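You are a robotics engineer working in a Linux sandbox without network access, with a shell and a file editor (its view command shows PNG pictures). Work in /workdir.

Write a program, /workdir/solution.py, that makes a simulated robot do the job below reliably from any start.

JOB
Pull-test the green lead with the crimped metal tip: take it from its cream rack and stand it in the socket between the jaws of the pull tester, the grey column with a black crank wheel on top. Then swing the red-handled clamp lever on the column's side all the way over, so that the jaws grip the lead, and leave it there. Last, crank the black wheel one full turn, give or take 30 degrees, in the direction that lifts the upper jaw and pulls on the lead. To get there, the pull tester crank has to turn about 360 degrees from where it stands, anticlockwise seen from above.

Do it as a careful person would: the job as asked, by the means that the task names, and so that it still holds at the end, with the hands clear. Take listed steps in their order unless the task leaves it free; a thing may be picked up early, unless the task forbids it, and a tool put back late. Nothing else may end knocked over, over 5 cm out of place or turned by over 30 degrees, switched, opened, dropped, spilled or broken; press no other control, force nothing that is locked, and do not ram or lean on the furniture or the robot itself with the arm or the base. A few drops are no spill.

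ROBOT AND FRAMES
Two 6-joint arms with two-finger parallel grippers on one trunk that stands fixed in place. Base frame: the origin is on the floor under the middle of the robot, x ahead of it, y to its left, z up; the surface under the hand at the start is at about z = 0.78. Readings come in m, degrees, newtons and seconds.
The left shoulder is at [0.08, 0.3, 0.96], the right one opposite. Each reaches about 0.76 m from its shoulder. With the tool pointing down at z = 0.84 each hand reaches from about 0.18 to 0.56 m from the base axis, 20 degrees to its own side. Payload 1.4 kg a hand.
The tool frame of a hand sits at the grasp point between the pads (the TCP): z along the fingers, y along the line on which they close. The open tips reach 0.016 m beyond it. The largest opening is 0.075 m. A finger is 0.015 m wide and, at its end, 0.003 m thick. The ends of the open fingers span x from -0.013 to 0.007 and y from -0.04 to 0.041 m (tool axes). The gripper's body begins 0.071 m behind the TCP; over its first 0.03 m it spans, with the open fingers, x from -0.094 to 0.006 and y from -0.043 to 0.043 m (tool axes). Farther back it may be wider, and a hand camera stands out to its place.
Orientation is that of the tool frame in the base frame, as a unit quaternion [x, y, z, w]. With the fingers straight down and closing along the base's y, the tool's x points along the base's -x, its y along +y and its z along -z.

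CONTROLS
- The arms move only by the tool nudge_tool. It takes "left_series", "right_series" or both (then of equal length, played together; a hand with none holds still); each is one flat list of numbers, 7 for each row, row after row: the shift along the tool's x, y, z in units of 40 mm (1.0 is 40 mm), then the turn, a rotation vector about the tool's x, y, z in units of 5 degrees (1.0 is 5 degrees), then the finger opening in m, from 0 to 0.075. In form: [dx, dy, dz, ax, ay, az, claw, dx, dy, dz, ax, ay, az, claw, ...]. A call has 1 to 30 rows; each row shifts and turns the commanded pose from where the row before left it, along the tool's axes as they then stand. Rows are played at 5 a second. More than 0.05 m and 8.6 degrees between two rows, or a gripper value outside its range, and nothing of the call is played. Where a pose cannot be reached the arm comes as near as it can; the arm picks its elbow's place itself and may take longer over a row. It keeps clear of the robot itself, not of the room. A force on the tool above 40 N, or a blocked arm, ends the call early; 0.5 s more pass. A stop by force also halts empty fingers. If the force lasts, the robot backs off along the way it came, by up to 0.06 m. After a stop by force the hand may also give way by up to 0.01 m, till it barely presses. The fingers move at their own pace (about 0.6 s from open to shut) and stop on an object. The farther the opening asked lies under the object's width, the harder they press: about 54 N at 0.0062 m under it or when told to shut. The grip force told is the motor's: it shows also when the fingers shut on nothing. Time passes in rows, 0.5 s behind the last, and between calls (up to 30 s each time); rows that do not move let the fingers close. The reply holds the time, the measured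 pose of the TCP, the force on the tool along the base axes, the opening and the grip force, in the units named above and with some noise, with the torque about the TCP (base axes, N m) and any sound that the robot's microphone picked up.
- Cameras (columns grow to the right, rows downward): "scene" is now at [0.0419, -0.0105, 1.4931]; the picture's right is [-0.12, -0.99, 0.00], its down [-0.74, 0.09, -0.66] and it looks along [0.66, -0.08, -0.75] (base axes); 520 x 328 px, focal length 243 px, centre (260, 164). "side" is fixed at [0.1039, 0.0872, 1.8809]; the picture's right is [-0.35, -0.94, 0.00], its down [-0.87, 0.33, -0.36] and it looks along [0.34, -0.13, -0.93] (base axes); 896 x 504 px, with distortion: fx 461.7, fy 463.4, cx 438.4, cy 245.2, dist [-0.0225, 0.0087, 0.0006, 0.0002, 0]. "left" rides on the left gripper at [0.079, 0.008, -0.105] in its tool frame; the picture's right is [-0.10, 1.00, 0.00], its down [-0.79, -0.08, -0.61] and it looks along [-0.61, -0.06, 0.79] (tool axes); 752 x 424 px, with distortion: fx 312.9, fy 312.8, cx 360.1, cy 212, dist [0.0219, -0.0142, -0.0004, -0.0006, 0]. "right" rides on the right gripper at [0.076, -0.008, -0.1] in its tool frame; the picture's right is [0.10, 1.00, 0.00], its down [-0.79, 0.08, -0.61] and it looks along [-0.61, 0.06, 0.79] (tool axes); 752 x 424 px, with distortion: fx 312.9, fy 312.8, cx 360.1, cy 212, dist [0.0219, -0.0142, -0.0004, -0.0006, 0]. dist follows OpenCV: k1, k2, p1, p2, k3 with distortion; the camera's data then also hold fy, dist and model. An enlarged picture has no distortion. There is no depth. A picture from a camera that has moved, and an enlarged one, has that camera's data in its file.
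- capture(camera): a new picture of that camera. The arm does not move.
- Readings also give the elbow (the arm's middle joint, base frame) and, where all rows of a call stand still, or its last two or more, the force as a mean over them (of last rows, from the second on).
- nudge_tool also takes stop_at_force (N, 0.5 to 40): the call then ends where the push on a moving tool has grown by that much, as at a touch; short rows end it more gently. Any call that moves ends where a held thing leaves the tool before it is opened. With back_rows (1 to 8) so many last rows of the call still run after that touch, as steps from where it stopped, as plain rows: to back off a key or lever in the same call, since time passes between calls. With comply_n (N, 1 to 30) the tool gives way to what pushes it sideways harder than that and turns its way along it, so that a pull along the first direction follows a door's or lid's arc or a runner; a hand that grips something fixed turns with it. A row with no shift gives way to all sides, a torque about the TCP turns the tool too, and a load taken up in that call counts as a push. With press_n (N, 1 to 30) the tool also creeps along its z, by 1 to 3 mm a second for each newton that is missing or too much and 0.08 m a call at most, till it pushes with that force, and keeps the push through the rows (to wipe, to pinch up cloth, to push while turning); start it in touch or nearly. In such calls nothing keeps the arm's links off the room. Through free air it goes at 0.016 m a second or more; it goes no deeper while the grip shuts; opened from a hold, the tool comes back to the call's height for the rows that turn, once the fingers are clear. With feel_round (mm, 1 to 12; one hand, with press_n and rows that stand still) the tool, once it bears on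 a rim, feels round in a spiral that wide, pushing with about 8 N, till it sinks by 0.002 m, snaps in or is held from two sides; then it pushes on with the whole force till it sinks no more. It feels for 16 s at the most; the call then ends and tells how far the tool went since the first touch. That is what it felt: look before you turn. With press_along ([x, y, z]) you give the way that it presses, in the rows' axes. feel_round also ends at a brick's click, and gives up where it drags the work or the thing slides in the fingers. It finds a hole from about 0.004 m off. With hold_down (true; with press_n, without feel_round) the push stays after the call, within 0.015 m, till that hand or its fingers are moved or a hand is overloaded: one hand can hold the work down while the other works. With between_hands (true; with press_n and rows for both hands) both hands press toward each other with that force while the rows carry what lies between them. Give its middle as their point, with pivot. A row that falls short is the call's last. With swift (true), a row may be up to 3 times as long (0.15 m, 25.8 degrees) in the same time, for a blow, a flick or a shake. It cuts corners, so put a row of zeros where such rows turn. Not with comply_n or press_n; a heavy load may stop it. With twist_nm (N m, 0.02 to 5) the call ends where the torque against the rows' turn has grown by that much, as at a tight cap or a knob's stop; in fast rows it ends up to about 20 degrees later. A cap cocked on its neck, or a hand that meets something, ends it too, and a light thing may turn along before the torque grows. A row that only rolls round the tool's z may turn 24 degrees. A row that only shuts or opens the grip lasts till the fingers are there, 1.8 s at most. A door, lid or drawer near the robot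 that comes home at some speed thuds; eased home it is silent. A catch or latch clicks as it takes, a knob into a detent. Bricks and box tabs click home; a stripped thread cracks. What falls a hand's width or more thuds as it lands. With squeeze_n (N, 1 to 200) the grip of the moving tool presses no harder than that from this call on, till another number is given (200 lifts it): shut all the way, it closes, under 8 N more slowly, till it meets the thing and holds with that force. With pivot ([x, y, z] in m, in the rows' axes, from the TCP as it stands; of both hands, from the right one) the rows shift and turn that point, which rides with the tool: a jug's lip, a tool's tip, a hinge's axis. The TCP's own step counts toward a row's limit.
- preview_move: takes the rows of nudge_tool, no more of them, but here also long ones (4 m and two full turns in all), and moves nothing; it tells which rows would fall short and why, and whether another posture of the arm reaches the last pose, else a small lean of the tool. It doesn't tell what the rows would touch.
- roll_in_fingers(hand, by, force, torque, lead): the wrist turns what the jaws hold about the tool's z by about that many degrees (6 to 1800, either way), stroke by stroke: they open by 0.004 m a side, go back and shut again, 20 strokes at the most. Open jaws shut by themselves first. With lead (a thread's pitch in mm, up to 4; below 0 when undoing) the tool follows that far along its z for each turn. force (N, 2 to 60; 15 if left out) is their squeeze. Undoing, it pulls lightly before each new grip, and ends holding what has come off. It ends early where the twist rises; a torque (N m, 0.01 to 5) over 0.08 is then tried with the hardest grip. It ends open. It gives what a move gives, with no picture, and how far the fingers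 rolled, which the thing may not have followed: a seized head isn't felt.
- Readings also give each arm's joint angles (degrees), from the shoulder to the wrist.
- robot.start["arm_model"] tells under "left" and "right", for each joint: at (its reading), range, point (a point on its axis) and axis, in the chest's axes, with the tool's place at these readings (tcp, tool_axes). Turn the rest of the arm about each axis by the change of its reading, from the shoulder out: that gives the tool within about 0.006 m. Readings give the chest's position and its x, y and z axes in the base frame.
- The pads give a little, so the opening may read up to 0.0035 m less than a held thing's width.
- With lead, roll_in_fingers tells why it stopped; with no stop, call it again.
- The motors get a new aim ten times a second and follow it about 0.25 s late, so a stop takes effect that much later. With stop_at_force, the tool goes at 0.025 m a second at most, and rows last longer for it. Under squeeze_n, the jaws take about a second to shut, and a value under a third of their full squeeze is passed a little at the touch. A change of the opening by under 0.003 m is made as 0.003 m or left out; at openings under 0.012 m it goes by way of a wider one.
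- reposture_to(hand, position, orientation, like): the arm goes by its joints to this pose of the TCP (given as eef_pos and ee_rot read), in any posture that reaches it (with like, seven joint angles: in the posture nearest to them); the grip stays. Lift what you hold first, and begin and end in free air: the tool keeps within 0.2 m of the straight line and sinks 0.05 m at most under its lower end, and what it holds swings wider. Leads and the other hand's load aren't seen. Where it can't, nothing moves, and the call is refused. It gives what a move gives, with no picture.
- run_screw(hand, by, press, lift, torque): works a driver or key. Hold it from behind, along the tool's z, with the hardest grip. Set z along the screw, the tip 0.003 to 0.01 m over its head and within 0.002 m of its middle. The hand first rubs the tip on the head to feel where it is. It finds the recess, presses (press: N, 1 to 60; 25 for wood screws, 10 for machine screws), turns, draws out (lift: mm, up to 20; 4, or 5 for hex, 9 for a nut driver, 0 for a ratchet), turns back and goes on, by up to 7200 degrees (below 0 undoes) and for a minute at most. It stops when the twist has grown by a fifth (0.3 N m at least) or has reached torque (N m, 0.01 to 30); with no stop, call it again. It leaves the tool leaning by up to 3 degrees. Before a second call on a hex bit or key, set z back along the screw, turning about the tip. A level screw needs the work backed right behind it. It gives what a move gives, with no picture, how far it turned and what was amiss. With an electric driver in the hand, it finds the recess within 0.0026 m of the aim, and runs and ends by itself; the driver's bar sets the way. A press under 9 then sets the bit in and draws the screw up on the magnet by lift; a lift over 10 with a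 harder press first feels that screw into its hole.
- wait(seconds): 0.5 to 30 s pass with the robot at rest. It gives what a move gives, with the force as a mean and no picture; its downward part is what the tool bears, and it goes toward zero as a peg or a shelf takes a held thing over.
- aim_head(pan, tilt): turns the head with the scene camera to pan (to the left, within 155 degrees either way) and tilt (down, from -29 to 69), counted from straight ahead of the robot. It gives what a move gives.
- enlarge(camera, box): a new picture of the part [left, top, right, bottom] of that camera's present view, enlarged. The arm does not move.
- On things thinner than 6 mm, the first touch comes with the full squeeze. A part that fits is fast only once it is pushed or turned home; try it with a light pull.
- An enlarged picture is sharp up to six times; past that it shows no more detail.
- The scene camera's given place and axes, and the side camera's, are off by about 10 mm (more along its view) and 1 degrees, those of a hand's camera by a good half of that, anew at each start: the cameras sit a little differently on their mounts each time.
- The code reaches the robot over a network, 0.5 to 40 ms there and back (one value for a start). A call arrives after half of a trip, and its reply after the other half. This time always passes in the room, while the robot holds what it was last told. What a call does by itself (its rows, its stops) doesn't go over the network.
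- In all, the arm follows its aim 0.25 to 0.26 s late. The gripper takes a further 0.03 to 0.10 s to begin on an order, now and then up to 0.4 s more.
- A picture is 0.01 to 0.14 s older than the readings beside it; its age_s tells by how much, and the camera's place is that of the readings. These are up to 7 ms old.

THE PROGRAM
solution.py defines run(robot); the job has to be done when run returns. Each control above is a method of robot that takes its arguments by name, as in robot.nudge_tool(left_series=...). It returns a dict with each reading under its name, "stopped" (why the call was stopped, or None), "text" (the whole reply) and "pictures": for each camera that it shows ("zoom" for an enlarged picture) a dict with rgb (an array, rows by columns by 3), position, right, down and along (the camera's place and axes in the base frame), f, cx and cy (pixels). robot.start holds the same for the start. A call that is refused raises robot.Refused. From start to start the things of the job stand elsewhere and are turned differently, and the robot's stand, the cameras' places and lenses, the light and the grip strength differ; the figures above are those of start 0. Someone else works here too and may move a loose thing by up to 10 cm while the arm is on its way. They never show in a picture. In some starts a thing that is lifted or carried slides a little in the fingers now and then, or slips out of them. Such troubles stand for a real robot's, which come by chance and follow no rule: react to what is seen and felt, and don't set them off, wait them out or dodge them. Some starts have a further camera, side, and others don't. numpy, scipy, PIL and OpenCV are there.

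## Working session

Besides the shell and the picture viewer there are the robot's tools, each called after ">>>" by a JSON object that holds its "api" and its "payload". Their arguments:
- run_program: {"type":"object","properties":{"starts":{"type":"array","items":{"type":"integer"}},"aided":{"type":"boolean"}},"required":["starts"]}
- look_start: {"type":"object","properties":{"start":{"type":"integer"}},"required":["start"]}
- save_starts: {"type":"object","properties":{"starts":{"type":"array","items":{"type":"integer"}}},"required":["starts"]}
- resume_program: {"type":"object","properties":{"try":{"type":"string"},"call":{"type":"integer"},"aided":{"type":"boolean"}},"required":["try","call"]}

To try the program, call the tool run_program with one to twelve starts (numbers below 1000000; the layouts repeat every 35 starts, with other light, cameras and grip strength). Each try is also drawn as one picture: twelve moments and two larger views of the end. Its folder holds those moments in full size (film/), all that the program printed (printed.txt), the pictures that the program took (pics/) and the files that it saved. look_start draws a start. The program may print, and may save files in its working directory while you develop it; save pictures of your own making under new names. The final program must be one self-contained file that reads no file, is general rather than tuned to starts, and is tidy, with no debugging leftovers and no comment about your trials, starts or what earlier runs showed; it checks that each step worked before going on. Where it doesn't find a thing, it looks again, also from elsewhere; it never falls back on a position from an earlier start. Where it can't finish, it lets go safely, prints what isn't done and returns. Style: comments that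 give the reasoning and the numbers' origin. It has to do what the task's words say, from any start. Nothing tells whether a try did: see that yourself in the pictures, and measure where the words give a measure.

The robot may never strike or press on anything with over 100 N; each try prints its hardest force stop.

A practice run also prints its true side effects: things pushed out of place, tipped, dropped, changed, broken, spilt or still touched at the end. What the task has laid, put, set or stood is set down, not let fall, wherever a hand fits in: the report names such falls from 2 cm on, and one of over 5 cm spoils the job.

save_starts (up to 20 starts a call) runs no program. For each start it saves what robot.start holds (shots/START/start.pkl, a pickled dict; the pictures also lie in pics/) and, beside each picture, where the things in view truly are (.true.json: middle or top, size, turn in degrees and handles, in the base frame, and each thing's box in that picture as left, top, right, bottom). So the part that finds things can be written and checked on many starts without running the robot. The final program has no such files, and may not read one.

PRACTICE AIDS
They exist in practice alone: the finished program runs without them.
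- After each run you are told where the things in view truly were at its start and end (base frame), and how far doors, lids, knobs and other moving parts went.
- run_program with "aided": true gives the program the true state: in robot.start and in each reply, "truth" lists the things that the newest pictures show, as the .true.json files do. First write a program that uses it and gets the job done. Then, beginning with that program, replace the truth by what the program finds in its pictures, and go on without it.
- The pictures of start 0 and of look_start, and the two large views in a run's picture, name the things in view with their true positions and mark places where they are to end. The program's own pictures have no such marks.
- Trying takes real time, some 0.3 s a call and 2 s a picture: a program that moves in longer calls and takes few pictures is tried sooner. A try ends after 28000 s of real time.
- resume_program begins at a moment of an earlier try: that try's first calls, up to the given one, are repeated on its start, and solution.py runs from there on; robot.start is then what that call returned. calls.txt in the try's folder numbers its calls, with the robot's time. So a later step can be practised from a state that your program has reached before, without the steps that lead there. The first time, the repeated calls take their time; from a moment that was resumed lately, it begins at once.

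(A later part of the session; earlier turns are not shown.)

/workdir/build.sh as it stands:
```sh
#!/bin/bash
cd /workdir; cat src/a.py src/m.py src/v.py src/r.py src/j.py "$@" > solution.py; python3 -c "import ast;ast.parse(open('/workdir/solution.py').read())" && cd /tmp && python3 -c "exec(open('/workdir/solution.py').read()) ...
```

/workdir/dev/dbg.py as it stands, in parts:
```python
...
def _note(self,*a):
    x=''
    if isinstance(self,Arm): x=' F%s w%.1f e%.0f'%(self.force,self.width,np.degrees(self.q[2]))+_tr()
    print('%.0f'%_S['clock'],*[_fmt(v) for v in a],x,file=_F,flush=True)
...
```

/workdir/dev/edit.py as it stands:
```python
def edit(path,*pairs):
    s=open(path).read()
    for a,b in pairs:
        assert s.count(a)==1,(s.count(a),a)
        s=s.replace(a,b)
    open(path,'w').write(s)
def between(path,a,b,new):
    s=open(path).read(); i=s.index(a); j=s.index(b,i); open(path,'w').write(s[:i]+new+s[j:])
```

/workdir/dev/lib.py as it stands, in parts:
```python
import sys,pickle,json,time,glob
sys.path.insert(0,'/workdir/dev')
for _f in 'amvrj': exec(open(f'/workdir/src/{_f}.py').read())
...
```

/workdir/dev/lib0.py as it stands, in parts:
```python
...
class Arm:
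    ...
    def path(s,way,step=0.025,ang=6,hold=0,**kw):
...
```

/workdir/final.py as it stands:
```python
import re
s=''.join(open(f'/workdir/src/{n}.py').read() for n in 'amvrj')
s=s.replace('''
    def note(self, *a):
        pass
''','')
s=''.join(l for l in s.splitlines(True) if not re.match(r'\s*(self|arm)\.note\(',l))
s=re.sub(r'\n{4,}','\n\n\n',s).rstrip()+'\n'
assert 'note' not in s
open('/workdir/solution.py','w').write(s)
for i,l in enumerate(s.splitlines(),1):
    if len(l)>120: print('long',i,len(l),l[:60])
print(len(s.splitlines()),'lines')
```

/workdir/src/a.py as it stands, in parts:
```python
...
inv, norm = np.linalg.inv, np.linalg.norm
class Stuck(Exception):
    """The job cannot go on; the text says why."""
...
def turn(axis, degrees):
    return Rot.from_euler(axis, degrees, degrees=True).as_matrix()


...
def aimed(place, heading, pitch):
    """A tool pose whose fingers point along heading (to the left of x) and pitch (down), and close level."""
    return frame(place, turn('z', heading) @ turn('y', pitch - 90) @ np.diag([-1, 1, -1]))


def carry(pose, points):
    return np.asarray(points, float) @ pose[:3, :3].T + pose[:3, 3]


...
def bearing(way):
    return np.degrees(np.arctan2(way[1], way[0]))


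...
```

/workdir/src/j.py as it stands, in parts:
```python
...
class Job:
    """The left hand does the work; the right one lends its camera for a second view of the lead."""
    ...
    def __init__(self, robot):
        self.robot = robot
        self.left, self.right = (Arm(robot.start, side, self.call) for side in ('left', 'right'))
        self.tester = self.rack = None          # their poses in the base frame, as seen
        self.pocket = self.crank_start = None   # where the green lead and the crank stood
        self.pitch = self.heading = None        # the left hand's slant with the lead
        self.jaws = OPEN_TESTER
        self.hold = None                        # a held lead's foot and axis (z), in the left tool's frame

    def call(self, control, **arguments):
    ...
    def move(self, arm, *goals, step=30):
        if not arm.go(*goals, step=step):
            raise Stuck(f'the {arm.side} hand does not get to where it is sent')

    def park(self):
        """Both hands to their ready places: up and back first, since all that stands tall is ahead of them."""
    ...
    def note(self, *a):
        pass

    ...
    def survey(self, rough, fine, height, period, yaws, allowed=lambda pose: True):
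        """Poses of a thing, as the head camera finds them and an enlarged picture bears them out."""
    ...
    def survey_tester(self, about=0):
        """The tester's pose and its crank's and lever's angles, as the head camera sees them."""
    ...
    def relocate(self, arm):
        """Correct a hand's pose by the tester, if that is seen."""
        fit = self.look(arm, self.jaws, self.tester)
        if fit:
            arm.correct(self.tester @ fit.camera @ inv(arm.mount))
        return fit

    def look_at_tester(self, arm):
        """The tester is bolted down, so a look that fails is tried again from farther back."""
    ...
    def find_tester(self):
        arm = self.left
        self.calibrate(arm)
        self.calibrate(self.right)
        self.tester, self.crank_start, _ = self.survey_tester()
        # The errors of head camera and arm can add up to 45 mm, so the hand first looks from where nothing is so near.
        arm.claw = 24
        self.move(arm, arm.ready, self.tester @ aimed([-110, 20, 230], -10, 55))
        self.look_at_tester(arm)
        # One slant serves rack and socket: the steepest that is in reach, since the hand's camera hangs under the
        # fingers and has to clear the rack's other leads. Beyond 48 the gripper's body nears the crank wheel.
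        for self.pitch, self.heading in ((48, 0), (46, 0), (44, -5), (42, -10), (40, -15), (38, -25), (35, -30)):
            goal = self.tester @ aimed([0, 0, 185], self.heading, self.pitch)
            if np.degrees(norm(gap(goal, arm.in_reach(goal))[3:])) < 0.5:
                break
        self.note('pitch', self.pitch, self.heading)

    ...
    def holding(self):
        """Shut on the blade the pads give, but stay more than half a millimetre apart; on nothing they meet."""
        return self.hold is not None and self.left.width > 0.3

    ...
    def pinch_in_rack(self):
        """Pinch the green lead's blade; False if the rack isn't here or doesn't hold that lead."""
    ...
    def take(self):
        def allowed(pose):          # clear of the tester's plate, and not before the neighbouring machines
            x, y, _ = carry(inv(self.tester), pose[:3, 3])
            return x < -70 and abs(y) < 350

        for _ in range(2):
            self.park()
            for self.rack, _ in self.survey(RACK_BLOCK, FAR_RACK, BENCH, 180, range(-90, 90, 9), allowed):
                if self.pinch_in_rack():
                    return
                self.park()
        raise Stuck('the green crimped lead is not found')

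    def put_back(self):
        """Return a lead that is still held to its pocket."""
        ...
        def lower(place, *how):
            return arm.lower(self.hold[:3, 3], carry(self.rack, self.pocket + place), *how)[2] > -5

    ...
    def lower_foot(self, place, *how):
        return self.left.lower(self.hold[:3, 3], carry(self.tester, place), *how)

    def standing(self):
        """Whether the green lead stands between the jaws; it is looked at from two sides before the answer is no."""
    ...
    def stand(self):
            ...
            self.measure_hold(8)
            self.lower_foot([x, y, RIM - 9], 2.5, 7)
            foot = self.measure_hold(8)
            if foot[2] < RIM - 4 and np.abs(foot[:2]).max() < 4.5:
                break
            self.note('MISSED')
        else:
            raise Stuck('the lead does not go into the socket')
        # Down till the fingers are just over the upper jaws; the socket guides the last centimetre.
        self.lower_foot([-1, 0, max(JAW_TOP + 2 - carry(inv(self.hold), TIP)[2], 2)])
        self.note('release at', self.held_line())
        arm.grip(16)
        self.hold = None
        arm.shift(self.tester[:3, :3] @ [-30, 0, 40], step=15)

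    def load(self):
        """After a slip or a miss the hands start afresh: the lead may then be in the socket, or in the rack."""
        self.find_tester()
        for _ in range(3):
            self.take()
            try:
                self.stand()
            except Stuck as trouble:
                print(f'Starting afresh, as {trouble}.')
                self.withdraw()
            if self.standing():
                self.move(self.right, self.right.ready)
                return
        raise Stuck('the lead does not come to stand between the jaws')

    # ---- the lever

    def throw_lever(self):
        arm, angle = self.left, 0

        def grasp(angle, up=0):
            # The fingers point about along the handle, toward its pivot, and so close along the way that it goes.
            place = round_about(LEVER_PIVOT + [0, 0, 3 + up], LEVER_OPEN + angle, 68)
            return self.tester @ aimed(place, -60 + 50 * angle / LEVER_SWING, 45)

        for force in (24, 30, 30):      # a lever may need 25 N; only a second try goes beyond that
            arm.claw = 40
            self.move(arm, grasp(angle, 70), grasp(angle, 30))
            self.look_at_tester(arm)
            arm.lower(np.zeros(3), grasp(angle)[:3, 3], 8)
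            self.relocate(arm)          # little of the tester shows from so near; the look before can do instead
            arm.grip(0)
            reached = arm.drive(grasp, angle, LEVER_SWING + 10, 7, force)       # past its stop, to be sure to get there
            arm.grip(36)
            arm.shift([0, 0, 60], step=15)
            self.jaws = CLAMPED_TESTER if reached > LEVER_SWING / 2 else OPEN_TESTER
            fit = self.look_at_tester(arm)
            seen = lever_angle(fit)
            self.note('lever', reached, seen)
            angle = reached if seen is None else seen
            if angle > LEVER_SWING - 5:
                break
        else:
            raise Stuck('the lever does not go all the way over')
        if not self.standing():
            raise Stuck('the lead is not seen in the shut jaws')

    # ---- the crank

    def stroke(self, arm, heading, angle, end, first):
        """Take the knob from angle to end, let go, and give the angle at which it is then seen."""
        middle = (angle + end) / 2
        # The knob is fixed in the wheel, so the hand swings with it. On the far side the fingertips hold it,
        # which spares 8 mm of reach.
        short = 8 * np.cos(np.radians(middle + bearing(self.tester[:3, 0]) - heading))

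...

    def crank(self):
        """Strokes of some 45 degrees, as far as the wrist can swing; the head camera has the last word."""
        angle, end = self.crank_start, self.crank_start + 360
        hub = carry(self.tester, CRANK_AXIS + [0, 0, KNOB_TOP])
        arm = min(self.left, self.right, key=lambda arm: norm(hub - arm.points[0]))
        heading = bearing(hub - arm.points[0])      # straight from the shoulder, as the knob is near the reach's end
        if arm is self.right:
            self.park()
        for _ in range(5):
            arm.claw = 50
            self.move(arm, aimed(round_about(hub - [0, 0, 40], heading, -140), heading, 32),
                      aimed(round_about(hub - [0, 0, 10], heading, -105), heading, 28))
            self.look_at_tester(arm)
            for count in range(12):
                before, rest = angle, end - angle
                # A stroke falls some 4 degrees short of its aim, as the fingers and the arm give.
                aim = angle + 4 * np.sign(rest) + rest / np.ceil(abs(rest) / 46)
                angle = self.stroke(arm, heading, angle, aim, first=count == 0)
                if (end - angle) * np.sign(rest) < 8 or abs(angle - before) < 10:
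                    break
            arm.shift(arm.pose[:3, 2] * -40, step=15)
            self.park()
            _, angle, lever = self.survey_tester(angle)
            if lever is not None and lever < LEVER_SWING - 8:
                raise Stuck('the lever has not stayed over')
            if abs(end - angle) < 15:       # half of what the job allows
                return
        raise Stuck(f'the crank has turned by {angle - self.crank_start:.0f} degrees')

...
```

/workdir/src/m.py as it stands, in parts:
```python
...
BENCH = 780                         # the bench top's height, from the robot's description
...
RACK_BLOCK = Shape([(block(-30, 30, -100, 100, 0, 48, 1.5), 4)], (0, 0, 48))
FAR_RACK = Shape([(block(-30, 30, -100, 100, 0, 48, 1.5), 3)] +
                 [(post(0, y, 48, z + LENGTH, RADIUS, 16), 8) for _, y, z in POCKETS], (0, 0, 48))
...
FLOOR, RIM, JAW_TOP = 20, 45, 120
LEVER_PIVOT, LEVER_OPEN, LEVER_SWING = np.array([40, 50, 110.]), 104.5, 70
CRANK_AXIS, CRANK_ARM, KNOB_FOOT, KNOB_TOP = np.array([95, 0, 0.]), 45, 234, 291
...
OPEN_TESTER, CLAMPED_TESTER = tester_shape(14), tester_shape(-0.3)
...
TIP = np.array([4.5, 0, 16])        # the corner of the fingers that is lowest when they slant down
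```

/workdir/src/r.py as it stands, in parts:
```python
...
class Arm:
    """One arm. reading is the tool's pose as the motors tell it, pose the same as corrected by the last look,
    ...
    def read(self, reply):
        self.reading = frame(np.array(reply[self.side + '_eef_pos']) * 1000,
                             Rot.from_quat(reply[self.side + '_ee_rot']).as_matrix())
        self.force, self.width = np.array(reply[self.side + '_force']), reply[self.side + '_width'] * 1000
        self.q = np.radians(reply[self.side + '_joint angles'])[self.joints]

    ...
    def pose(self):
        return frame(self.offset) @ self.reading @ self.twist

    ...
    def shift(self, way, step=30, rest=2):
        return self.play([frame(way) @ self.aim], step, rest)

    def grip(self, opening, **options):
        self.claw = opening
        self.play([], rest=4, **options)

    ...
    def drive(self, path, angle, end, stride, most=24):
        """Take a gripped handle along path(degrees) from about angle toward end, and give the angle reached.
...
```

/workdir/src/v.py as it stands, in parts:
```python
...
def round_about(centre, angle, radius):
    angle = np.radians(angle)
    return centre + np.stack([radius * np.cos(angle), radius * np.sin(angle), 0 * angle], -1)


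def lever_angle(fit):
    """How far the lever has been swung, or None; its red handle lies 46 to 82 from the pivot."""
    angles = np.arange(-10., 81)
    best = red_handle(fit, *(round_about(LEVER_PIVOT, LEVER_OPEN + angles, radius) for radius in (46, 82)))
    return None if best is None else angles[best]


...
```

```bash
cd /workdir; mkdir -p old/c6 && cp src/*.py old/c6/; cat > /tmp/e.py <<'EOF'
import sys
sys.path.insert(0,'/workdir/dev')
from edit import *
P='/workdir/src/j.py'
edit(P,
('''        self.pocket = self.crank_start = None   # where the green lead and the crank stood
        self.pitch = self.heading = None        # the left hand's slant with the lead
        self.jaws = OPEN_TESTER
        self.hold = None                        # a held lead's foot and axis (z), in the left tool's frame
''','''        self.pocket = None                      # where the green lead stood in the rack
        self.pitch = self.heading = None        # the left hand's slant with the lead
        self.hold = None                        # a held lead's foot and axis (z), in the left tool's frame
        self.lever = 0                          # how far the lever has been swung
        self.knob = self.knob_start = None      # the crank's angle, counted on through whole turns

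    @property
    def jaws(self):
        return CLAMPED_TESTER if self.lever > LEVER_SWING / 2 else OPEN_TESTER
'''),
('''        self.tester, self.crank_start, _ = self.survey_tester()
''','''        self.tester, self.knob_start, _ = self.survey_tester()
        self.knob = self.knob_start
'''),
('''        # Down till the fingers are just over the upper jaws; the socket guides the last centimetre.
        self.lower_foot([-1, 0, max(JAW_TOP + 2 - carry(inv(self.hold), TIP)[2], 2)])
''','''        # Down till the fingers are just over the upper jaws; the socket guides the last centimetre.
        self.lower_foot([-1, 0, max(JAW_TOP + 3 - carry(inv(self.hold), TIP)[2], 2)])
'''),
('''        arm.grip(16)
        self.hold = None
''','''        arm.grip(8)         # the tips may sag between the jaws, 18 apart, where a wider opening would wedge them
        self.hold = None
'''))
s=open(P).read()
a=s.index('    def load(self):'); b=s.index('    # ---- the crank')
s=s[:a]+'''    def load(self):
        if self.pocket is None:
            self.find_tester()
        elif self.standing():       # after a setback the lead may be in the socket, or else in the rack again
            return
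        self.take()
        self.stand()
        if not self.standing():
            raise Stuck('the lead is not seen standing between the jaws')

    # ---- the lever

    def push_lever(self, force):
        arm = self.left

        def grasp(angle, up=0):
            # The fingers point about along the handle, toward its pivot, and so close along the way that it goes.
            place = round_about(LEVER_PIVOT + [0, 0, 3 + up], LEVER_OPEN + angle, 68)
            return self.tester @ aimed(place, -60 + 50 * angle / LEVER_SWING, 45)

        arm.claw = 40
        self.move(arm, grasp(self.lever, 70), grasp(self.lever, 30))
        self.look_at_tester(arm)
        arm.lower(np.zeros(3), grasp(self.lever)[:3, 3], 8)
        self.relocate(arm)          # little of the tester shows from so near; the look before can do instead
        arm.grip(0)
        self.lever = arm.drive(grasp, self.lever, LEVER_SWING + 10, 7, force)   # past its stop, to be sure to get there
        arm.grip(36)
        arm.shift([0, 0, 60], step=15)
        seen = lever_angle(self.look_at_tester(arm))
        self.note('lever', self.lever, seen)
        if seen is not None:
            self.lever = seen

    def throw_lever(self):
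        self.move(self.right, self.right.ready)
        for force in (24, 30):      # a lever may need 25 N; only a second push goes beyond that
            if self.lever <= LEVER_SWING - 5:
                self.push_lever(force)
        if self.lever <= LEVER_SWING - 5:
            raise Stuck('the lever does not go all the way over')
        if not self.standing():
            raise Stuck('the lead is not seen in the shut jaws')

'''+s[b:]
a=s.index('    def crank(self):')
s=s[:a]+'''    def wind(self, end):
        """Strokes of some 45 degrees, as far as the wrist can swing, till the knob is at end or gets no farther."""
        hub = carry(self.tester, CRANK_AXIS + [0, 0, KNOB_TOP])
        arm = min(self.left, self.right, key=lambda arm: norm(hub - arm.points[0]))
        heading = bearing(hub - arm.points[0])      # straight from the shoulder, as the knob is near the reach's end
        if arm is self.right:
            self.park()
        arm.claw = 50
        self.move(arm, aimed(round_about(hub - [0, 0, 40], heading, -140), heading, 32),
                  aimed(round_about(hub - [0, 0, 10], heading, -105), heading, 28))
        self.look_at_tester(arm)
        try:
            for count in range(12):
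                before, rest = self.knob, end - self.knob
                # A stroke falls some 4 degrees short of its aim, as the fingers and the arm give.
                aim = before + 4 * np.sign(rest) + rest / np.ceil(abs(rest) / 46)
                self.knob = self.stroke(arm, heading, before, aim, first=count == 0)
                if (end - self.knob) * np.sign(rest) < 8 or abs(self.knob - before) < 10:
                    break
        finally:                                    # the open fingers leave the knob along their own length
            arm.claw = 50
            arm.shift(arm.pose[:3, 2] * -40, step=15)

    def crank(self):
        """The head camera has the last word on the turn, once the hands are out of its way."""
        end, leeway = self.knob_start + 360, 15     # half of what the job allows
        for _ in range(5):
            if abs(end - self.knob) >= leeway:
                self.wind(end)
            self.park()
            _, self.knob, lever = self.survey_tester(self.knob)
            if lever is not None and lever < LEVER_SWING - 8:
                raise Stuck('the lever has not stayed over')
            if abs(end - self.knob) < leeway:
                return
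        raise Stuck(f'the crank has turned by {self.knob - self.knob_start:.0f} degrees')

    def withdraw(self):
        """After a setback: leave nothing in the hands, and get them clear."""
        if self.holding():
            self.put_back()
        self.hold = None
        if not self.left.claw:
            self.left.grip(self.left.width + 20)
        self.park()


def run(robot):
    job = Job(robot)
    for _ in range(4):      # each step sees what is left of it, so after a setback they are all gone through again
        steps = [(job.load, 'the lead is not in the socket'), (job.throw_lever, 'the lever is not over'),
                 (job.crank, 'the crank has not made its one turn')]
        try:
            while steps:
                steps[0][0]()
                steps.pop(0)
            print('Done: the lead is clamped in the tester, and the crank has made one turn.')
            return
        except (Stuck, robot.Refused) as trouble:
            print(f'Setback: {trouble}.')
        try:
            job.withdraw()
        except robot.Refused as refusal:
            print('The hands could not be withdrawn:', refusal)
            break
    print('Not done:', '; '.join(missing for _, missing in steps))
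'''
open(P,'w').write(s)
edit(P,
('''        for _ in range(2):
            self.park()
            for self.rack, _ in self.survey(RACK_BLOCK, FAR_RACK, BENCH, 180, range(-90, 90, 9), allowed):
                if self.pinch_in_rack():
                    return
                self.park()
        raise''','''        self.park()
        for self.rack, _ in self.survey(RACK_BLOCK, FAR_RACK, BENCH, 180, range(-90, 90, 9), allowed):
            if self.pinch_in_rack():
                return
            self.park()
        raise'''))
EOF
python3 /tmp/e.py; grep -n "crank_start\|self.jaws =" src/j.py dev/dbg*.py; cat dev/exp4.py dev/exp5.py | head -70; ./build.sh dev/dbg.py
```

```text
# injected troubles
_st={'n':0,'m':0,'moved':0}
def _drop(job):
    a=job.left; a.claw=12; a.play([],rest=3); a.claw=0; a.play([],rest=4); _note(a,'DROPPED')
_pin=Job.pinch_in_rack
def _pinch(self):
    if not _st['moved']:
        _st['moved']=1
        t=(self.left.reading[0,3]*1000%1 + self.tester[0,3])%6.28
        d=100*np.array([np.cos(t),np.sin(t),0]); d[0]=-abs(d[0]) if self.tester[0,3]-self.rack[0,3]<180 else d[0]
        self.rack=frame(d)@self.rack; _note(self,'RACK OFFSET',d)
    return _pin(self)
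Job.pinch_in_rack=_pinch
_stand=Job.stand
def _stand2(self):
    _st['n']+=1; _st['m']=0
    if _st['n']==1:
        self.left.shift([0,0,25],step=10); _drop(self)
    return _stand(self)
Job.stand=_stand2
_mh=Job.measure_hold
def _mh2(self,reach):
    _st['m']+=1
    if _st['n']==2 and _st['m']==3: raise Stuck('injected')
    if _st['n']==3 and _st['m']==3: _drop(self)
    return _mh(self,reach)
Job.measure_hold=_mh2
def _end(self): raise Stuck('end of experiment')
Job.crank=_end

# injected troubles
_st={'n':0,'m':0,'moved':0}
def _drop(job):
    a=job.left; a.claw=12; a.play([],rest=3); a.claw=0; a.play([],rest=4); _note(a,'DROPPED')
_pin=Job.pinch_in_rack
def _pinch(self):
    if 0:
        _st['moved']=1
        t=(self.left.reading[0,3]*1000%1 + self.tester[0,3])%6.28
        d=100*np.array([np.cos(t),np.sin(t),0]); d[0]=-abs(d[0]) if self.tester[0,3]-self.rack[0,3]<180 else d[0]
        self.rack=frame(d)@self.rack; _note(self,'RACK OFFSET',d)
    return _pin(self)
Job.pinch_in_rack=_pinch
_stand=Job.stand
def _stand2(self):
    _st['n']+=1; _st['m']=0
    if 0:
        self.left.shift([0,0,25],step=10); _drop(self)
    return _stand(self)
Job.stand=_stand2
_mh=Job.measure_hold
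def _mh2(self,reach):
    _st['m']+=1
    if _st['n']==1 and _st['m']==3 or _st['n']==2 and _st['m']==2: raise Stuck('injected')
    if _st['n']==3 and _st['m']==2: _drop(self)
    return _mh(self,reach)
Job.measure_hold=_mh2
def _end(self): raise Stuck('end of experiment')
Job.throw_lever=_end
```

```bash
cd /workdir; cat > dev/exp6.py <<'EOF'

# injected troubles
_st={'stand':0,'lever':0,'stroke':0,'survey':0}
_lf=Job.lower_foot
def _lf2(self,place,*how):
    if place[2]<30: place=[place[0],place[1],max(place[2]-7,2)]
    return _lf(self,place,*how)
Job.lower_foot=_lf2
_gr=Arm.grip
def _gr2(self,o,**k):
    t=_S['clock']; _gr(self,o,**k); _note(self,'grip',o,'dt %.1f'%(_S['clock']-t))
Arm.grip=_gr2
_sd=Job.standing
def _sd2(self):
    _st['stand']+=1
    if _st['stand']==1: raise Stuck('injected after release')
    return _sd(self)
Job.standing=_sd2
_lt=Job.look_at_tester
def _lt2(self,arm):
    if _st['lever']==0 and self.lever>35 and self.tester[0,3]<535:
        _st['lever']=1; raise Stuck('injected after lever')
    return _lt(self,arm)
Job.look_at_tester=_lt2
_sv=Job.survey_tester
def _sv2(self,about=0):
    if _st['survey']==0 and _st['lever']==0 and self.knob is not None and self.knob>self.knob_start+340:
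        _st['survey']=1; raise Stuck('injected after crank')
    return _sv(self,about)
Job.survey_tester=_sv2
_se=Arm.settle
def _se2(self,*a):
    _se(self,*a); _st['stroke']+=1
    if _st['stroke']==2+int(self.points[0][1]>0)*3: raise Stuck('injected at knob')
Arm.settle=_se2
EOF
./build.sh dev/dbg.py dev/exp6.py
```

```text
(no output)
```

>>> {"api": "run_program", "payload": {"starts": [223,100,534117,890039], "aided": true}}

```text
start 223: the program ran to its end; ended at 401 s after 251 calls; force stops 0; side effects: none; picture: runs/037_start223/film.png
truly, at the start (base frame, m): crimped lead middle [0.33, -0.053, 0.847], turned -180.0 degrees; pull tester lead socket top [0.51, -0.03, 0.8], turned -90.0 degrees; pull tester clamp lever middle [0.541, 0.056, 0.91], turned to 0.0 degrees (shut 0.0, open 70.0); pull tester crank middle [0.605, -0.035, 1.032], turned to -0.0 degrees (shut 0.0, open 360.0); bare lead middle [0.33, 0.37, 0.847], turned 0.0 degrees; parts bin middle [0.33, -0.38, 0.802], turned -90.0 degrees; crimped lead middle [0.33, -0.173, 0.847], turned 180.0 degrees; bare lead middle [0.33, 0.45, 0.847], turned 0.0 degrees; terminal reel middle [0.33, 0.17, 0.791], turned -1.0 degrees; crimping machine start button middle [0.471, 0.299, 0.843], slid to -0.0 (shut 0.0, open 0.004); lead rack middle [0.33, 0.45, 0.804], turned -90.0 degrees; crimping machine power switch middle [0.468, 0.357, 0.84], turned to -0.0 degrees (shut 0.0, open 90.0); crimped lead middle [0.33, -0.133, 0.847], turned 180.0 degrees; pull tester zero button middle [0.471, -0.245, 0.843], slid to -0.0 (shut 0.0, open 0.004); bare lead middle [0.33, 0.49, 0.847], turned 0.0 degrees; pull tester power switch middle [0.468, -0.187, 0.84], turned to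 -0.0 degrees (shut 0.0, open 90.0)
truly, at the end (base frame, m): crimped lead middle [0.512, -0.032, 0.863], turned -180.0 degrees; pull tester lead socket top [0.51, -0.03, 0.8], turned -90.0 degrees; pull tester clamp lever middle [0.513, 0.024, 0.91], turned to 70.0 degrees (shut 0.0, open 70.0); pull tester crank middle [0.604, -0.035, 1.032], turned to 353.7 degrees (shut 0.0, open 360.0); crimped lead middle [0.33, -0.173, 0.847], turned -180.0 degrees; crimped lead middle [0.33, -0.133, 0.847], turned -180.0 degrees; parts bin middle [0.33, -0.38, 0.802], turned -90.0 degrees; pull tester zero button middle [0.471, -0.245, 0.843], slid to -0.0 (shut 0.0, open 0.004); crimped lead middle [0.33, -0.093, 0.847], turned -180.0 degrees; bare lead middle [0.33, 0.49, 0.847], turned 0.0 degrees; lead rack middle [0.33, 0.45, 0.804], turned -90.0 degrees; crimping machine start button middle [0.471, 0.299, 0.843], slid to -0.0 (shut 0.0, open 0.004); pull tester power switch middle [0.468, -0.187, 0.84], turned to -0.0 degrees (shut 0.0, open 90.0); crimping machine power switch middle [0.468, 0.357, 0.84], turned to -0.0 degrees (shut 0.0, open 90.0); terminal reel middle [0.33, 0.17, 0.791], turned -1.0 degrees; lead rack middle [0.33, -0.093, 0.804], turned 90.0 degrees
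truly, parts that move: pull tester clamp lever turns from 0 (shut) to 70 (open) degrees: 0 at the start, 0 to 70 on the way, 70 at the end; pull tester crank turns from 0 (shut) to 360 (open) degrees: -0 at the start, -0 to 353.7 on the way, 353.7 at the end; crimping machine start button slides from 0 (shut) to 4 (open) mm: -0 at the start, -0 to -0 on the way, -0 at the end; crimping machine power switch turns from 0 (shut) to 90 (open) degrees: -0 at the start, -0 to -0 on the way, -0 at the end; pull tester zero button slides from 0 (shut) to 4 (open) mm: -0 at the start, -0 to -0 on the way, -0 at the end; pull tester power switch turns from 0 (shut) to 90 (open) degrees: -0 at the start, -0 to -0 on the way, -0 at the end; pull tester upper jaw slides from 0 (shut) to 18 (open) mm: 0 at the start, 0 to 14.4 on the way, 14.4 at the end; pull tester lead nut slides from 0 (shut) to 40 (open) mm: -0 at the start, -0 to 9.8 on the way, 9.8 at the end
Setback: injected after release.
Setback: injected after lever.
Setback: injected at knob.
Done: the lead is clamped in the tester, and the crank has made one turn.

start 100: the program ran to its end; ended at 412 s after 272 calls; force stops 0; side effects: none; picture: runs/037_start100/film.png
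truly, at the start (base frame, m): crimped lead middle [0.461, 0.01, 0.847], turned -180.0 degrees; pull tester lead socket top [0.56, 0.07, 0.8], turned -90.0 degrees; pull tester clamp lever middle [0.591, 0.156, 0.91], turned to 0.0 degrees (shut 0.0, open 70.0); pull tester crank middle [0.655, 0.065, 1.032], turned to -0.0 degrees (shut 0.0, open 360.0); parts bin middle [0.38, -0.28, 0.802], turned -90.0 degrees; terminal reel middle [0.38, 0.27, 0.791], turned -1.0 degrees; sleeved lead middle [0.38, -0.47, 0.847], turned 0.0 degrees; bare lead middle [0.38, 0.47, 0.847], turned 0.0 degrees; pull tester zero button middle [0.521, -0.145, 0.843], slid to -0.0 (shut 0.0, open 0.004); crimped lead middle [0.461, -0.11, 0.847], turned 180.0 degrees; crimping machine power switch middle [0.518, 0.457, 0.84], turned to -0.0 degrees (shut 0.0, open 90.0); sleeved lead middle [0.38, -0.51, 0.847], turned 0.0 degrees; crimped lead middle [0.461, -0.07, 0.847], turned 180.0 degrees; sleeved lead middle [0.38, -0.55, 0.847], turned 0.0 degrees; pull tester power switch middle [0.518, -0.087, 0.84], turned to -0.0 degrees (shut 0.0, open 90.0); bare lead middle [0.38, 0.55, 0.847], turned 0.0 degrees
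truly, at the end (base frame, m): crimped lead middle [0.556, 0.068, 0.863], turned 180.0 degrees; pull tester lead socket top [0.56, 0.07, 0.8], turned -90.0 degrees; pull tester clamp lever middle [0.563, 0.124, 0.91], turned to 70.0 degrees (shut 0.0, open 70.0); pull tester crank middle [0.655, 0.065, 1.032], turned to 358.1 degrees (shut 0.0, open 360.0); parts bin middle [0.38, -0.28, 0.802], turned -90.0 degrees; terminal reel middle [0.38, 0.27, 0.791], turned -1.0 degrees; crimping machine start button middle [0.521, 0.399, 0.843], slid to -0.0 (shut 0.0, open 0.004); sleeved lead middle [0.38, -0.47, 0.847], turned 0.0 degrees; bare lead middle [0.38, 0.47, 0.847], turned 0.0 degrees; pull tester zero button middle [0.521, -0.145, 0.843], slid to -0.0 (shut 0.0, open 0.004); crimped lead middle [0.461, -0.11, 0.847], turned -180.0 degrees; crimping machine power switch middle [0.518, 0.457, 0.84], turned to -0.0 degrees (shut 0.0, open 90.0); sleeved lead middle [0.38, -0.51, 0.847], turned 0.0 degrees; crimped lead middle [0.461, -0.07, 0.847], turned -180.0 degrees; pull tester power switch middle [0.518, -0.087, 0.84], turned to -0.0 degrees (shut 0.0, open 90.0); bare lead middle [0.38, 0.55, 0.847], turned 0.0 degrees
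truly, parts that move: pull tester clamp lever turns from 0 (shut) to 70 (open) degrees: 0 at the start, 0 to 70 on the way, 70 at the end; pull tester crank turns from 0 (shut) to 360 (open) degrees: -0 at the start, -0 to 358.2 on the way, 358.1 at the end; pull tester zero button slides from 0 (shut) to 4 (open) mm: -0 at the start, -0 to -0 on the way, -0 at the end; crimping machine power switch turns from 0 (shut) to 90 (open) degrees: -0 at the start, -0 to -0 on the way, -0 at the end; pull tester power switch turns from 0 (shut) to 90 (open) degrees: -0 at the start, -0 to -0 on the way, -0 at the end; pull tester upper jaw slides from 0 (shut) to 18 (open) mm: 0 at the start, 0 to 14.4 on the way, 14.4 at the end; pull tester lead nut slides from 0 (shut) to 40 (open) mm: -0 at the start, -0 to 10 on the way, 9.9 at the end; pull tester pulling head slides from 0 (shut) to 42 (open) mm: 0 at the start, 0 to 1.7 on the way, 0.9 at the end
Setback: injected after release.
Setback: injected at knob.
Setback: injected after crank.
Done: the lead is clamped in the tester, and the crank has made one turn.

start 534117: the program ran to its end; ended at 413 s after 266 calls; force stops 0; side effects: none; picture: runs/037_start534117/film.png
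truly, at the start (base frame, m): crimped lead middle [0.32, -0.09, 0.847], turned -180.0 degrees; pull tester lead socket top [0.46, -0.03, 0.8], turned -90.0 degrees; pull tester clamp lever middle [0.491, 0.056, 0.91], turned to 0.0 degrees (shut 0.0, open 70.0); pull tester crank middle [0.555, -0.035, 1.032], turned to -0.0 degrees (shut 0.0, open 360.0); bare lead middle [0.28, 0.37, 0.847], turned 0.0 degrees; crimped lead middle [0.32, -0.21, 0.847], turned 180.0 degrees; crimping machine start button middle [0.421, 0.299, 0.843], slid to -0.0 (shut 0.0, open 0.004); parts bin middle [0.28, -0.38, 0.802], turned -90.0 degrees; crimping machine power switch middle [0.418, 0.357, 0.84], turned to -0.0 degrees (shut 0.0, open 90.0); pull tester zero button middle [0.421, -0.245, 0.843], slid to -0.0 (shut 0.0, open 0.004); crimped lead middle [0.32, -0.17, 0.847], turned 180.0 degrees; bare lead middle [0.28, 0.45, 0.847], turned 0.0 degrees; terminal reel middle [0.28, 0.17, 0.791], turned -1.0 degrees; pull tester power switch middle [0.418, -0.187, 0.84], turned to -0.0 degrees (shut 0.0, open 90.0); lead rack middle [0.28, 0.45, 0.804], turned -90.0 degrees; crimped lead middle [0.32, -0.13, 0.847], turned 180.0 degrees
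truly, at the end (base frame, m): crimped lead middle [0.457, -0.032, 0.863], turned 180.0 degrees; pull tester lead socket top [0.46, -0.03, 0.8], turned -90.0 degrees; pull tester clamp lever middle [0.463, 0.024, 0.91], turned to 70.0 degrees (shut 0.0, open 70.0); pull tester crank middle [0.555, -0.035, 1.032], turned to 357.4 degrees (shut 0.0, open 360.0); bare lead middle [0.28, 0.37, 0.847], turned 0.0 degrees; crimped lead middle [0.32, -0.21, 0.847], turned 180.0 degrees; crimping machine start button middle [0.421, 0.299, 0.843], slid to -0.0 (shut 0.0, open 0.004); crimping machine power switch middle [0.418, 0.357, 0.84], turned to -0.0 degrees (shut 0.0, open 90.0); crimped lead middle [0.32, -0.17, 0.847], turned 180.0 degrees; pull tester zero button middle [0.421, -0.245, 0.843], slid to -0.0 (shut 0.0, open 0.004); pull tester power switch middle [0.418, -0.187, 0.84], turned to -0.0 degrees (shut 0.0, open 90.0); parts bin middle [0.28, -0.38, 0.802], turned -90.0 degrees; crimped lead middle [0.32, -0.13, 0.847], turned 180.0 degrees; lead rack middle [0.28, 0.45, 0.804], turned -90.0 degrees; terminal reel middle [0.28, 0.17, 0.791], turned -1.0 degrees; lead rack middle [0.32, -0.13, 0.804], turned 90.0 degrees
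truly, parts that move: pull tester clamp lever turns from 0 (shut) to 70 (open) degrees: 0 at the start, 0 to 70 on the way, 70 at the end; pull tester crank turns from 0 (shut) to 360 (open) degrees: -0 at the start, -0 to 357.5 on the way, 357.4 at the end; crimping machine start button slides from 0 (shut) to 4 (open) mm: -0 at the start, -0 to -0 on the way, -0 at the end; crimping machine power switch turns from 0 (shut) to 90 (open) degrees: -0 at the start, -0 to -0 on the way, -0 at the end; pull tester zero button slides from 0 (shut) to 4 (open) mm: -0 at the start, -0 to -0 on the way, -0 at the end; pull tester power switch turns from 0 (shut) to 90 (open) degrees: -0 at the start, -0 to -0 on the way, -0 at the end; pull tester upper jaw slides from 0 (shut) to 18 (open) mm: 0 at the start, 0 to 14.4 on the way, 14.4 at the end; pull tester lead nut slides from 0 (shut) to 40 (open) mm: -0 at the start, -0 to 9.9 on the way, 9.9 at the end
Setback: injected after release.
Setback: injected after lever.
Setback: injected at knob.
Done: the lead is clamped in the tester, and the crank has made one turn.

start 890039: the program ran to its end; ended at 394 s after 256 calls; force stops 0; side effects: none; picture: runs/037_start890039/film.png
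truly, at the start (base frame, m): crimped lead middle [0.28, 0.045, 0.847], turned -180.0 degrees; pull tester lead socket top [0.46, 0.02, 0.8], turned -90.0 degrees; pull tester clamp lever middle [0.491, 0.106, 0.91], turned to 0.0 degrees (shut 0.0, open 70.0); pull tester crank middle [0.555, 0.015, 1.032], turned to -0.0 degrees (shut 0.0, open 360.0); parts bin middle [0.28, -0.33, 0.802], turned -90.0 degrees; terminal reel middle [0.28, 0.22, 0.791], turned -1.0 degrees; bare lead middle [0.28, 0.42, 0.847], turned 0.0 degrees; crimping machine start button middle [0.421, 0.349, 0.843], slid to -0.0 (shut 0.0, open 0.004); pull tester zero button middle [0.421, -0.195, 0.843], slid to -0.0 (shut 0.0, open 0.004); pull tester power switch middle [0.418, -0.137, 0.84], turned to -0.0 degrees (shut 0.0, open 90.0); bare lead middle [0.28, 0.5, 0.847], turned 0.0 degrees; lead rack middle [0.28, 0.5, 0.804], turned -90.0 degrees; crimped lead middle [0.28, 0.085, 0.847], turned 180.0 degrees; sleeved lead middle [0.28, -0.52, 0.847], turned 0.0 degrees; crimped lead middle [0.28, -0.075, 0.847], turned 180.0 degrees; bare lead middle [0.28, 0.54, 0.847], turned 0.0 degrees
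truly, at the end (base frame, m): crimped lead middle [0.463, 0.018, 0.863], turned -180.0 degrees; pull tester lead socket top [0.46, 0.02, 0.8], turned -90.0 degrees; pull tester clamp lever middle [0.463, 0.074, 0.91], turned to 70.0 degrees (shut 0.0, open 70.0); pull tester crank middle [0.555, 0.015, 1.032], turned to 358.1 degrees (shut 0.0, open 360.0); bare lead middle [0.28, 0.42, 0.847], turned 0.0 degrees; pull tester zero button middle [0.421, -0.195, 0.843], slid to -0.0 (shut 0.0, open 0.004); parts bin middle [0.28, -0.33, 0.802], turned -90.0 degrees; pull tester power switch middle [0.418, -0.137, 0.84], turned to -0.0 degrees (shut 0.0, open 90.0); terminal reel middle [0.28, 0.22, 0.791], turned -1.0 degrees; crimped lead middle [0.28, -0.075, 0.847], turned -180.0 degrees; lead rack middle [0.28, 0.5, 0.804], turned -90.0 degrees; bare lead middle [0.28, 0.54, 0.847], turned 0.0 degrees; crimped lead middle [0.28, 0.085, 0.847], turned -180.0 degrees; sleeved lead middle [0.28, -0.52, 0.847], turned 0.0 degrees; crimped lead middle [0.28, -0.035, 0.847], turned -180.0 degrees; bare lead middle [0.28, 0.58, 0.847], turned 0.0 degrees
truly, parts that move: pull tester clamp lever turns from 0 (shut) to 70 (open) degrees: 0 at the start, 0 to 70 on the way, 70 at the end; pull tester crank turns from 0 (shut) to 360 (open) degrees: -0 at the start, -0.1 to 358.2 on the way, 358.1 at the end; crimping machine start button slides from 0 (shut) to 4 (open) mm: -0 at the start, -0 to -0 on the way, -0 at the end; pull tester zero button slides from 0 (shut) to 4 (open) mm: -0 at the start, -0 to -0 on the way, -0 at the end; pull tester power switch turns from 0 (shut) to 90 (open) degrees: -0 at the start, -0 to -0 on the way, -0 at the end; pull tester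 upper jaw slides from 0 (shut) to 18 (open) mm: 0 at the start, 0 to 14.4 on the way, 14.4 at the end; pull tester lead nut slides from 0 (shut) to 40 (open) mm: -0 at the start, -0 to 9.9 on the way, 9.9 at the end; pull tester pulling head slides from 0 (shut) to 42 (open) mm: 0 at the start, 0 to 2 on the way, 0.8 at the end
Setback: injected after release.
Setback: injected after lever.
Setback: injected at knob.
Done: the lead is clamped in the tester, and the crank has made one turn.
```

```bash
cd /workdir; for f in runs/037_*/log.txt; do echo $f; grep -B1 -A3 'release at' $f | cut -c1-170; grep '!!' $f | cut -c1-200; done
```

```text
runs/037_start100/log.txt
94    lower [-0.5  0.4 -0.3] 1.50  F[-0.1  0.2  0.7] w0.8 e70 L0.0 C-0.0
94 release at [[ -0.5  -0.4   6.4] [ -0.6   2.3 104.9]] 
95 grip 8 dt 1.3  F[ 0.2 -0.7  1.2] w7.7 e71 L0.0 C-0.0
100 go right True [ 397.1 -302.6  984.1] [-1.9  2.   0.   0.4 -0.4  0.7]  F[-4.1  0.1 -1.6] w75.0 e90 L0.0 C0.0
104 go left True [394.2 299.3 991.3] [-1.8  0.1 -0.1  0.1 -0.1  0.1]  F[-3.6 -0.3 -2.3] w7.7 e86 L0.0 C0.0
143 !!  heard: click 
runs/037_start223/log.txt
88    lower [ 0.7 -0.6  1.3] 0  F[ 3.8 -4.2  1.3] w0.8 e62 L0.0 C-0.0
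88 release at [[ -1.7   0.6   6.6] [  0.2   2.2 105.1]] 
90 grip 8 dt 1.6  F[ 5.4 -3.4  1.3] w7.7 e64 L0.0 C0.0
96 go right True [ 306.2 -302.4  984.5] [-0.1  2.1 -0.3  0.2 -0.1  0.6]  F[-3.   0.6 -2.2] w75.0 e112 L0.0 C0.0
100 go left True [306.8 302.5 984.8] [ 0.6 -0.6 -1.3  0.1  0.2  0. ]  F[-1.2 -1.7 -2.4] w7.7 e113 L0.0 C0.0
134 !!  heard: click 
runs/037_start534117/log.txt
92    lower [-0.1  0.2 -0.7] 0  F[-0.2 -0.4  1.9] w3.2 e81 L0.0 C-0.0
92 release at [[ -0.9  -0.2  11.2] [ -0.6   2.4 109.7]] 
94 grip 8 dt 1.5  F[-0.1 -0.1  1.4] w6.3 e82 L0.0 C0.0
99 go right True [ 307.2 -300.   984.6] [-0.8  1.6  0.   0.2 -0.1  0.5]  F[-2.8 -0.1 -2. ] w74.9 e110 L0.0 C0.0
103 go left True [307.  302.6 984.6] [-0.9  1.9 -1.4  0.3 -0.2 -0.1]  F[-2.7 -1.3 -2. ] w6.3 e109 L0.0 C0.0
135 !!  heard: click 
runs/037_start890039/log.txt
92    lower [ 1.  -1.   0.2] 0  F[ 0.1 -0.5  1.5] w1.4 e95 L0.0 C-0.0
92 release at [[ -2.1   1.    6.8] [ -0.9   3.4 105.3]] 
94 grip 8 dt 1.6  F[-0.4  0.2  2. ] w8.8 e95 L0.0 C-0.0
99 go right True [ 305.7 -299.3  984.1] [-2.8  1.9 -0.8  0.   0.1  0.3]  F[-3.1  0.  -2.7] w75.0 e106 L0.0 C-0.0
103 go left True [307.5 300.1 985.4] [-0.2  1.8 -0.3  0.5 -0.3  0.1]  F[-2.8 -0.6 -2.7] w8.8 e106 L0.0 C-0.0
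134 !!  heard: click 
```

```bash
cd /workdir; cat > /tmp/e.py <<'EOF'
import sys
sys.path.insert(0,'/workdir/dev')
from edit import *
edit('/workdir/src/j.py',
('''        arm.grip(8)         # the tips may sag between the jaws, 18 apart, where a wider opening would wedge them
''','''        arm.grip(arm.width + 7)     # the tips may sag between the jaws, 18 apart: opened wide they would wedge there
'''))
EOF
python3 /tmp/e.py; python3 final.py; python3 -c "import ast;ast.parse(open('solution.py').read())" && (cd /tmp && python3 -c "exec(open('/workdir/solution.py').read())") && grep -nE "open\(|note|truth|pickle|import os" solution.py; md5sum solution.py; cp solution.py old/final_v2.py; sed -n '/def stand(self)/,$p' solution.py; python3 -c "
import random; random.seed(77); print([random.randrange(1000,999999) for _ in range(48)])"
```

```text
1052 lines
bac0ec667b926ab7f2ce4811f4d0f120  solution.py
    def stand(self):
        arm = self.left
        # Out of its pocket, which is 40 deep, and out of the row before any move along it.
        if not (arm.shift([0, 0, 70], step=10) and arm.shift(self.rack[:3, 0] * 35 + [0, 0, 10]) and self.holding()):
            raise Stuck('the lead has not come along with the fingers')
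        # The lead goes into the middle of the open jaws from the front, its foot 23 over the socket's rim.
        self.move(arm, self.with_foot_at([-70, 4.5, 70]))
        self.look_at_tester(arm)
        self.move(arm, self.with_foot_at([-45, 4.5, 68]))
        # The right camera looks across the left one's line of sight, from over the tester's box.
        self.move(self.right, self.right.ready, self.tester @ aimed([-120, -150, 210], 60, 50))
        self.measure_hold(25)
        # At each step down the wrist sets off before the elbow and swings the foot forward, so the aim is short of
        # the hole's middle. If the foot lands on the rim, it is lifted and the aim varied.
        for x, y in 2 * [(-1.5, 0), (-2.5, 0), (-1.5, -1), (-1, 0.5)]:
            # Leaning 1.5 degrees to the left keeps the lead's top off the fixed jaws, which flank the hole.
            self.move(arm, self.with_foot_at([x, 2, 72], 1.5), step=8)
            self.look_at_tester(arm)
            self.lower_foot([x, y, RIM + 10])
            self.measure_hold(8)
            self.lower_foot([x, y, RIM - 9], 2.5, 7)
            foot = self.measure_hold(8)
            if foot[2] < RIM - 4 and np.abs(foot[:2]).max() < 4.5:
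                break
        else:
            raise Stuck('the lead does not go into the socket')
        # Down till the fingers are just over the upper jaws; the socket guides the last centimetre.
        self.lower_foot([-1, 0, max(JAW_TOP + 3 - carry(inv(self.hold), TIP)[2], 2)])
        arm.grip(arm.width + 7)     # the tips may sag between the jaws, 18 apart: opened wide they would wedge there
        self.hold = None
        arm.shift(self.tester[:3, :3] @ [-30, 0, 40], step=15)

    def load(self):
        if self.pocket is None:
            self.find_tester()
        elif self.standing():       # after a setback the lead may be in the socket, or else in the rack again
            return
        self.take()
        self.stand()
        if not self.standing():
            raise Stuck('the lead is not seen standing between the jaws')

    # ---- the lever

    def push_lever(self, force):
        arm = self.left

        def grasp(angle, up=0):
            # The fingers point about along the handle, toward its pivot, and so close along the way that it goes.
            place = round_about(LEVER_PIVOT + [0, 0, 3 + up], LEVER_OPEN + angle, 68)
            return self.tester @ aimed(place, -60 + 50 * angle / LEVER_SWING, 45)

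        arm.claw = 40
        self.move(arm, grasp(self.lever, 70), grasp(self.lever, 30))
        self.look_at_tester(arm)
        arm.lower(np.zeros(3), grasp(self.lever)[:3, 3], 8)
        self.relocate(arm)          # little of the tester shows from so near; the look before can do instead
        arm.grip(0)
        self.lever = arm.drive(grasp, self.lever, LEVER_SWING + 10, 7, force)   # past its stop, to be sure to get there
        arm.grip(36)
        arm.shift([0, 0, 60], step=15)
        seen = lever_angle(self.look_at_tester(arm))
        if seen is not None:
            self.lever = seen

    def throw_lever(self):
        self.move(self.right, self.right.ready)
        for force in (24, 30):      # a lever may need 25 N; only a second push goes beyond that
            if self.lever <= LEVER_SWING - 5:
                self.push_lever(force)
        if self.lever <= LEVER_SWING - 5:
            raise Stuck('the lever does not go all the way over')
        if not self.standing():
            raise Stuck('the lead is not seen in the shut jaws')

    # ---- the crank

    def stroke(self, arm, heading, angle, end, first):
        """Take the knob from angle to end, let go, and give the angle at which it is then seen."""
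        middle = (angle + end) / 2
        # The knob is fixed in the wheel, so the hand swings with it. On the far side the fingertips hold it,
        # which spares 8 mm of reach.
        short = 8 * np.cos(np.radians(middle + bearing(self.tester[:3, 0]) - heading))

        def grasp(angle):
            place = carry(self.tester, round_about(CRANK_AXIS + [0, 0, KNOB_TOP - 16], angle, CRANK_ARM))
            return aimed(place, heading + 0.8 * np.clip(angle - middle, -25, 25), 20) @ frame([0, 0, -short])

        goal = arm.in_reach(grasp(angle))
        way = [goal @ frame([0, 0, -35]), goal] if first else [goal]
        self.move(arm, *way, step=10)
        arm.settle(goal, 5)
        arm.grip(0, squeeze_n=25)       # half the full grip, so that the knob can turn a little between the pads
        angle = arm.drive(grasp, angle, end, 12)
        arm.grip(50)
        knob = knob_place(self.glance(arm, self.jaws, self.tester), angle, 35, 8)
        if knob is None:            # the wheel can hide it from a low hand; the hand's own angle has to do then
            return angle
        arm.offset -= self.tester[:3, :3] @ round_about(0, knob[0], knob[1] - CRANK_ARM)    # it is on its circle
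        return knob[0]

    def wind(self, end):
        """Strokes of some 45 degrees, as far as the wrist can swing, till the knob is at end or gets no farther."""
        hub = carry(self.tester, CRANK_AXIS + [0, 0, KNOB_TOP])
        arm = min(self.left, self.right, key=lambda arm: norm(hub - arm.points[0]))
        heading = bearing(hub - arm.points[0])      # straight from the shoulder, as the knob is near the reach's end
        if arm is self.right:
            self.park()
        arm.claw = 50
        self.move(arm, aimed(round_about(hub - [0, 0, 40], heading, -140), heading, 32),
                  aimed(round_about(hub - [0, 0, 10], heading, -105), heading, 28))
        self.look_at_tester(arm)
        try:
            for count in range(12):
                before, rest = self.knob, end - self.knob
                # A stroke falls some 4 degrees short of its aim, as the fingers and the arm give.
                aim = before + 4 * np.sign(rest) + rest / np.ceil(abs(rest) / 46)
                self.knob = self.stroke(arm, heading, before, aim, first=count == 0)
                if (end - self.knob) * np.sign(rest) < 8 or abs(self.knob - before) < 10:
                    break
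        finally:                                    # the open fingers leave the knob along their own length
            arm.claw = 50
            arm.shift(arm.pose[:3, 2] * -40, step=15)

    def crank(self):
        """The head camera has the last word on the turn, once the hands are out of its way."""
        end, leeway = self.knob_start + 360, 15     # half of what the job allows
        for _ in range(5):
            if abs(end - self.knob) >= leeway:
                self.wind(end)
            self.park()
            _, self.knob, lever = self.survey_tester(self.knob)
            if lever is not None and lever < LEVER_SWING - 8:
                raise Stuck('the lever has not stayed over')
            if abs(end - self.knob) < leeway:
                return
        raise Stuck(f'the crank has turned by {self.knob - self.knob_start:.0f} degrees')

    def withdraw(self):
        """After a setback: leave nothing in the hands, and get them clear."""
        if self.holding():
            self.put_back()
        self.hold = None
        if not self.left.claw:
            self.left.grip(self.left.width + 20)
        self.park()


def run(robot):
    job = Job(robot)
    for _ in range(4):      # each step sees what is left of it, so after a setback they are all gone through again
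        steps = [(job.load, 'the lead is not in the socket'), (job.throw_lever, 'the lever is not over'),
                 (job.crank, 'the crank has not made its one turn')]
        try:
            while steps:
                steps[0][0]()
                steps.pop(0)
            print('Done: the lead is clamped in the tester, and the crank has made one turn.')
            return
        except (Stuck, robot.Refused) as trouble:
            print(f'Setback: {trouble}.')
        try:
            job.withdraw()
        except robot.Refused as refusal:
            print('The hands could not be withdrawn:', refusal)
            break
    print('Not done:', '; '.join(missing for _, missing in steps))
[838933, 266005, 342737, 207899, 253175, 203511, 863512, 986307, 121651, 307524, 500370, 585995, 642029, 250362, 153537, 583893, 662285, 694235, 525937, 3544, 893462, 294538, 30728, 877006, 522299, 182067, 831932, 853864, 201519, 532958, 877288, 408427, 192757, 348591, 338098, 124006, 92417, 578752, 817546, 274000, 560906, 493478, 215933, 237557, 201999, 76374, 85881, 887459]
```

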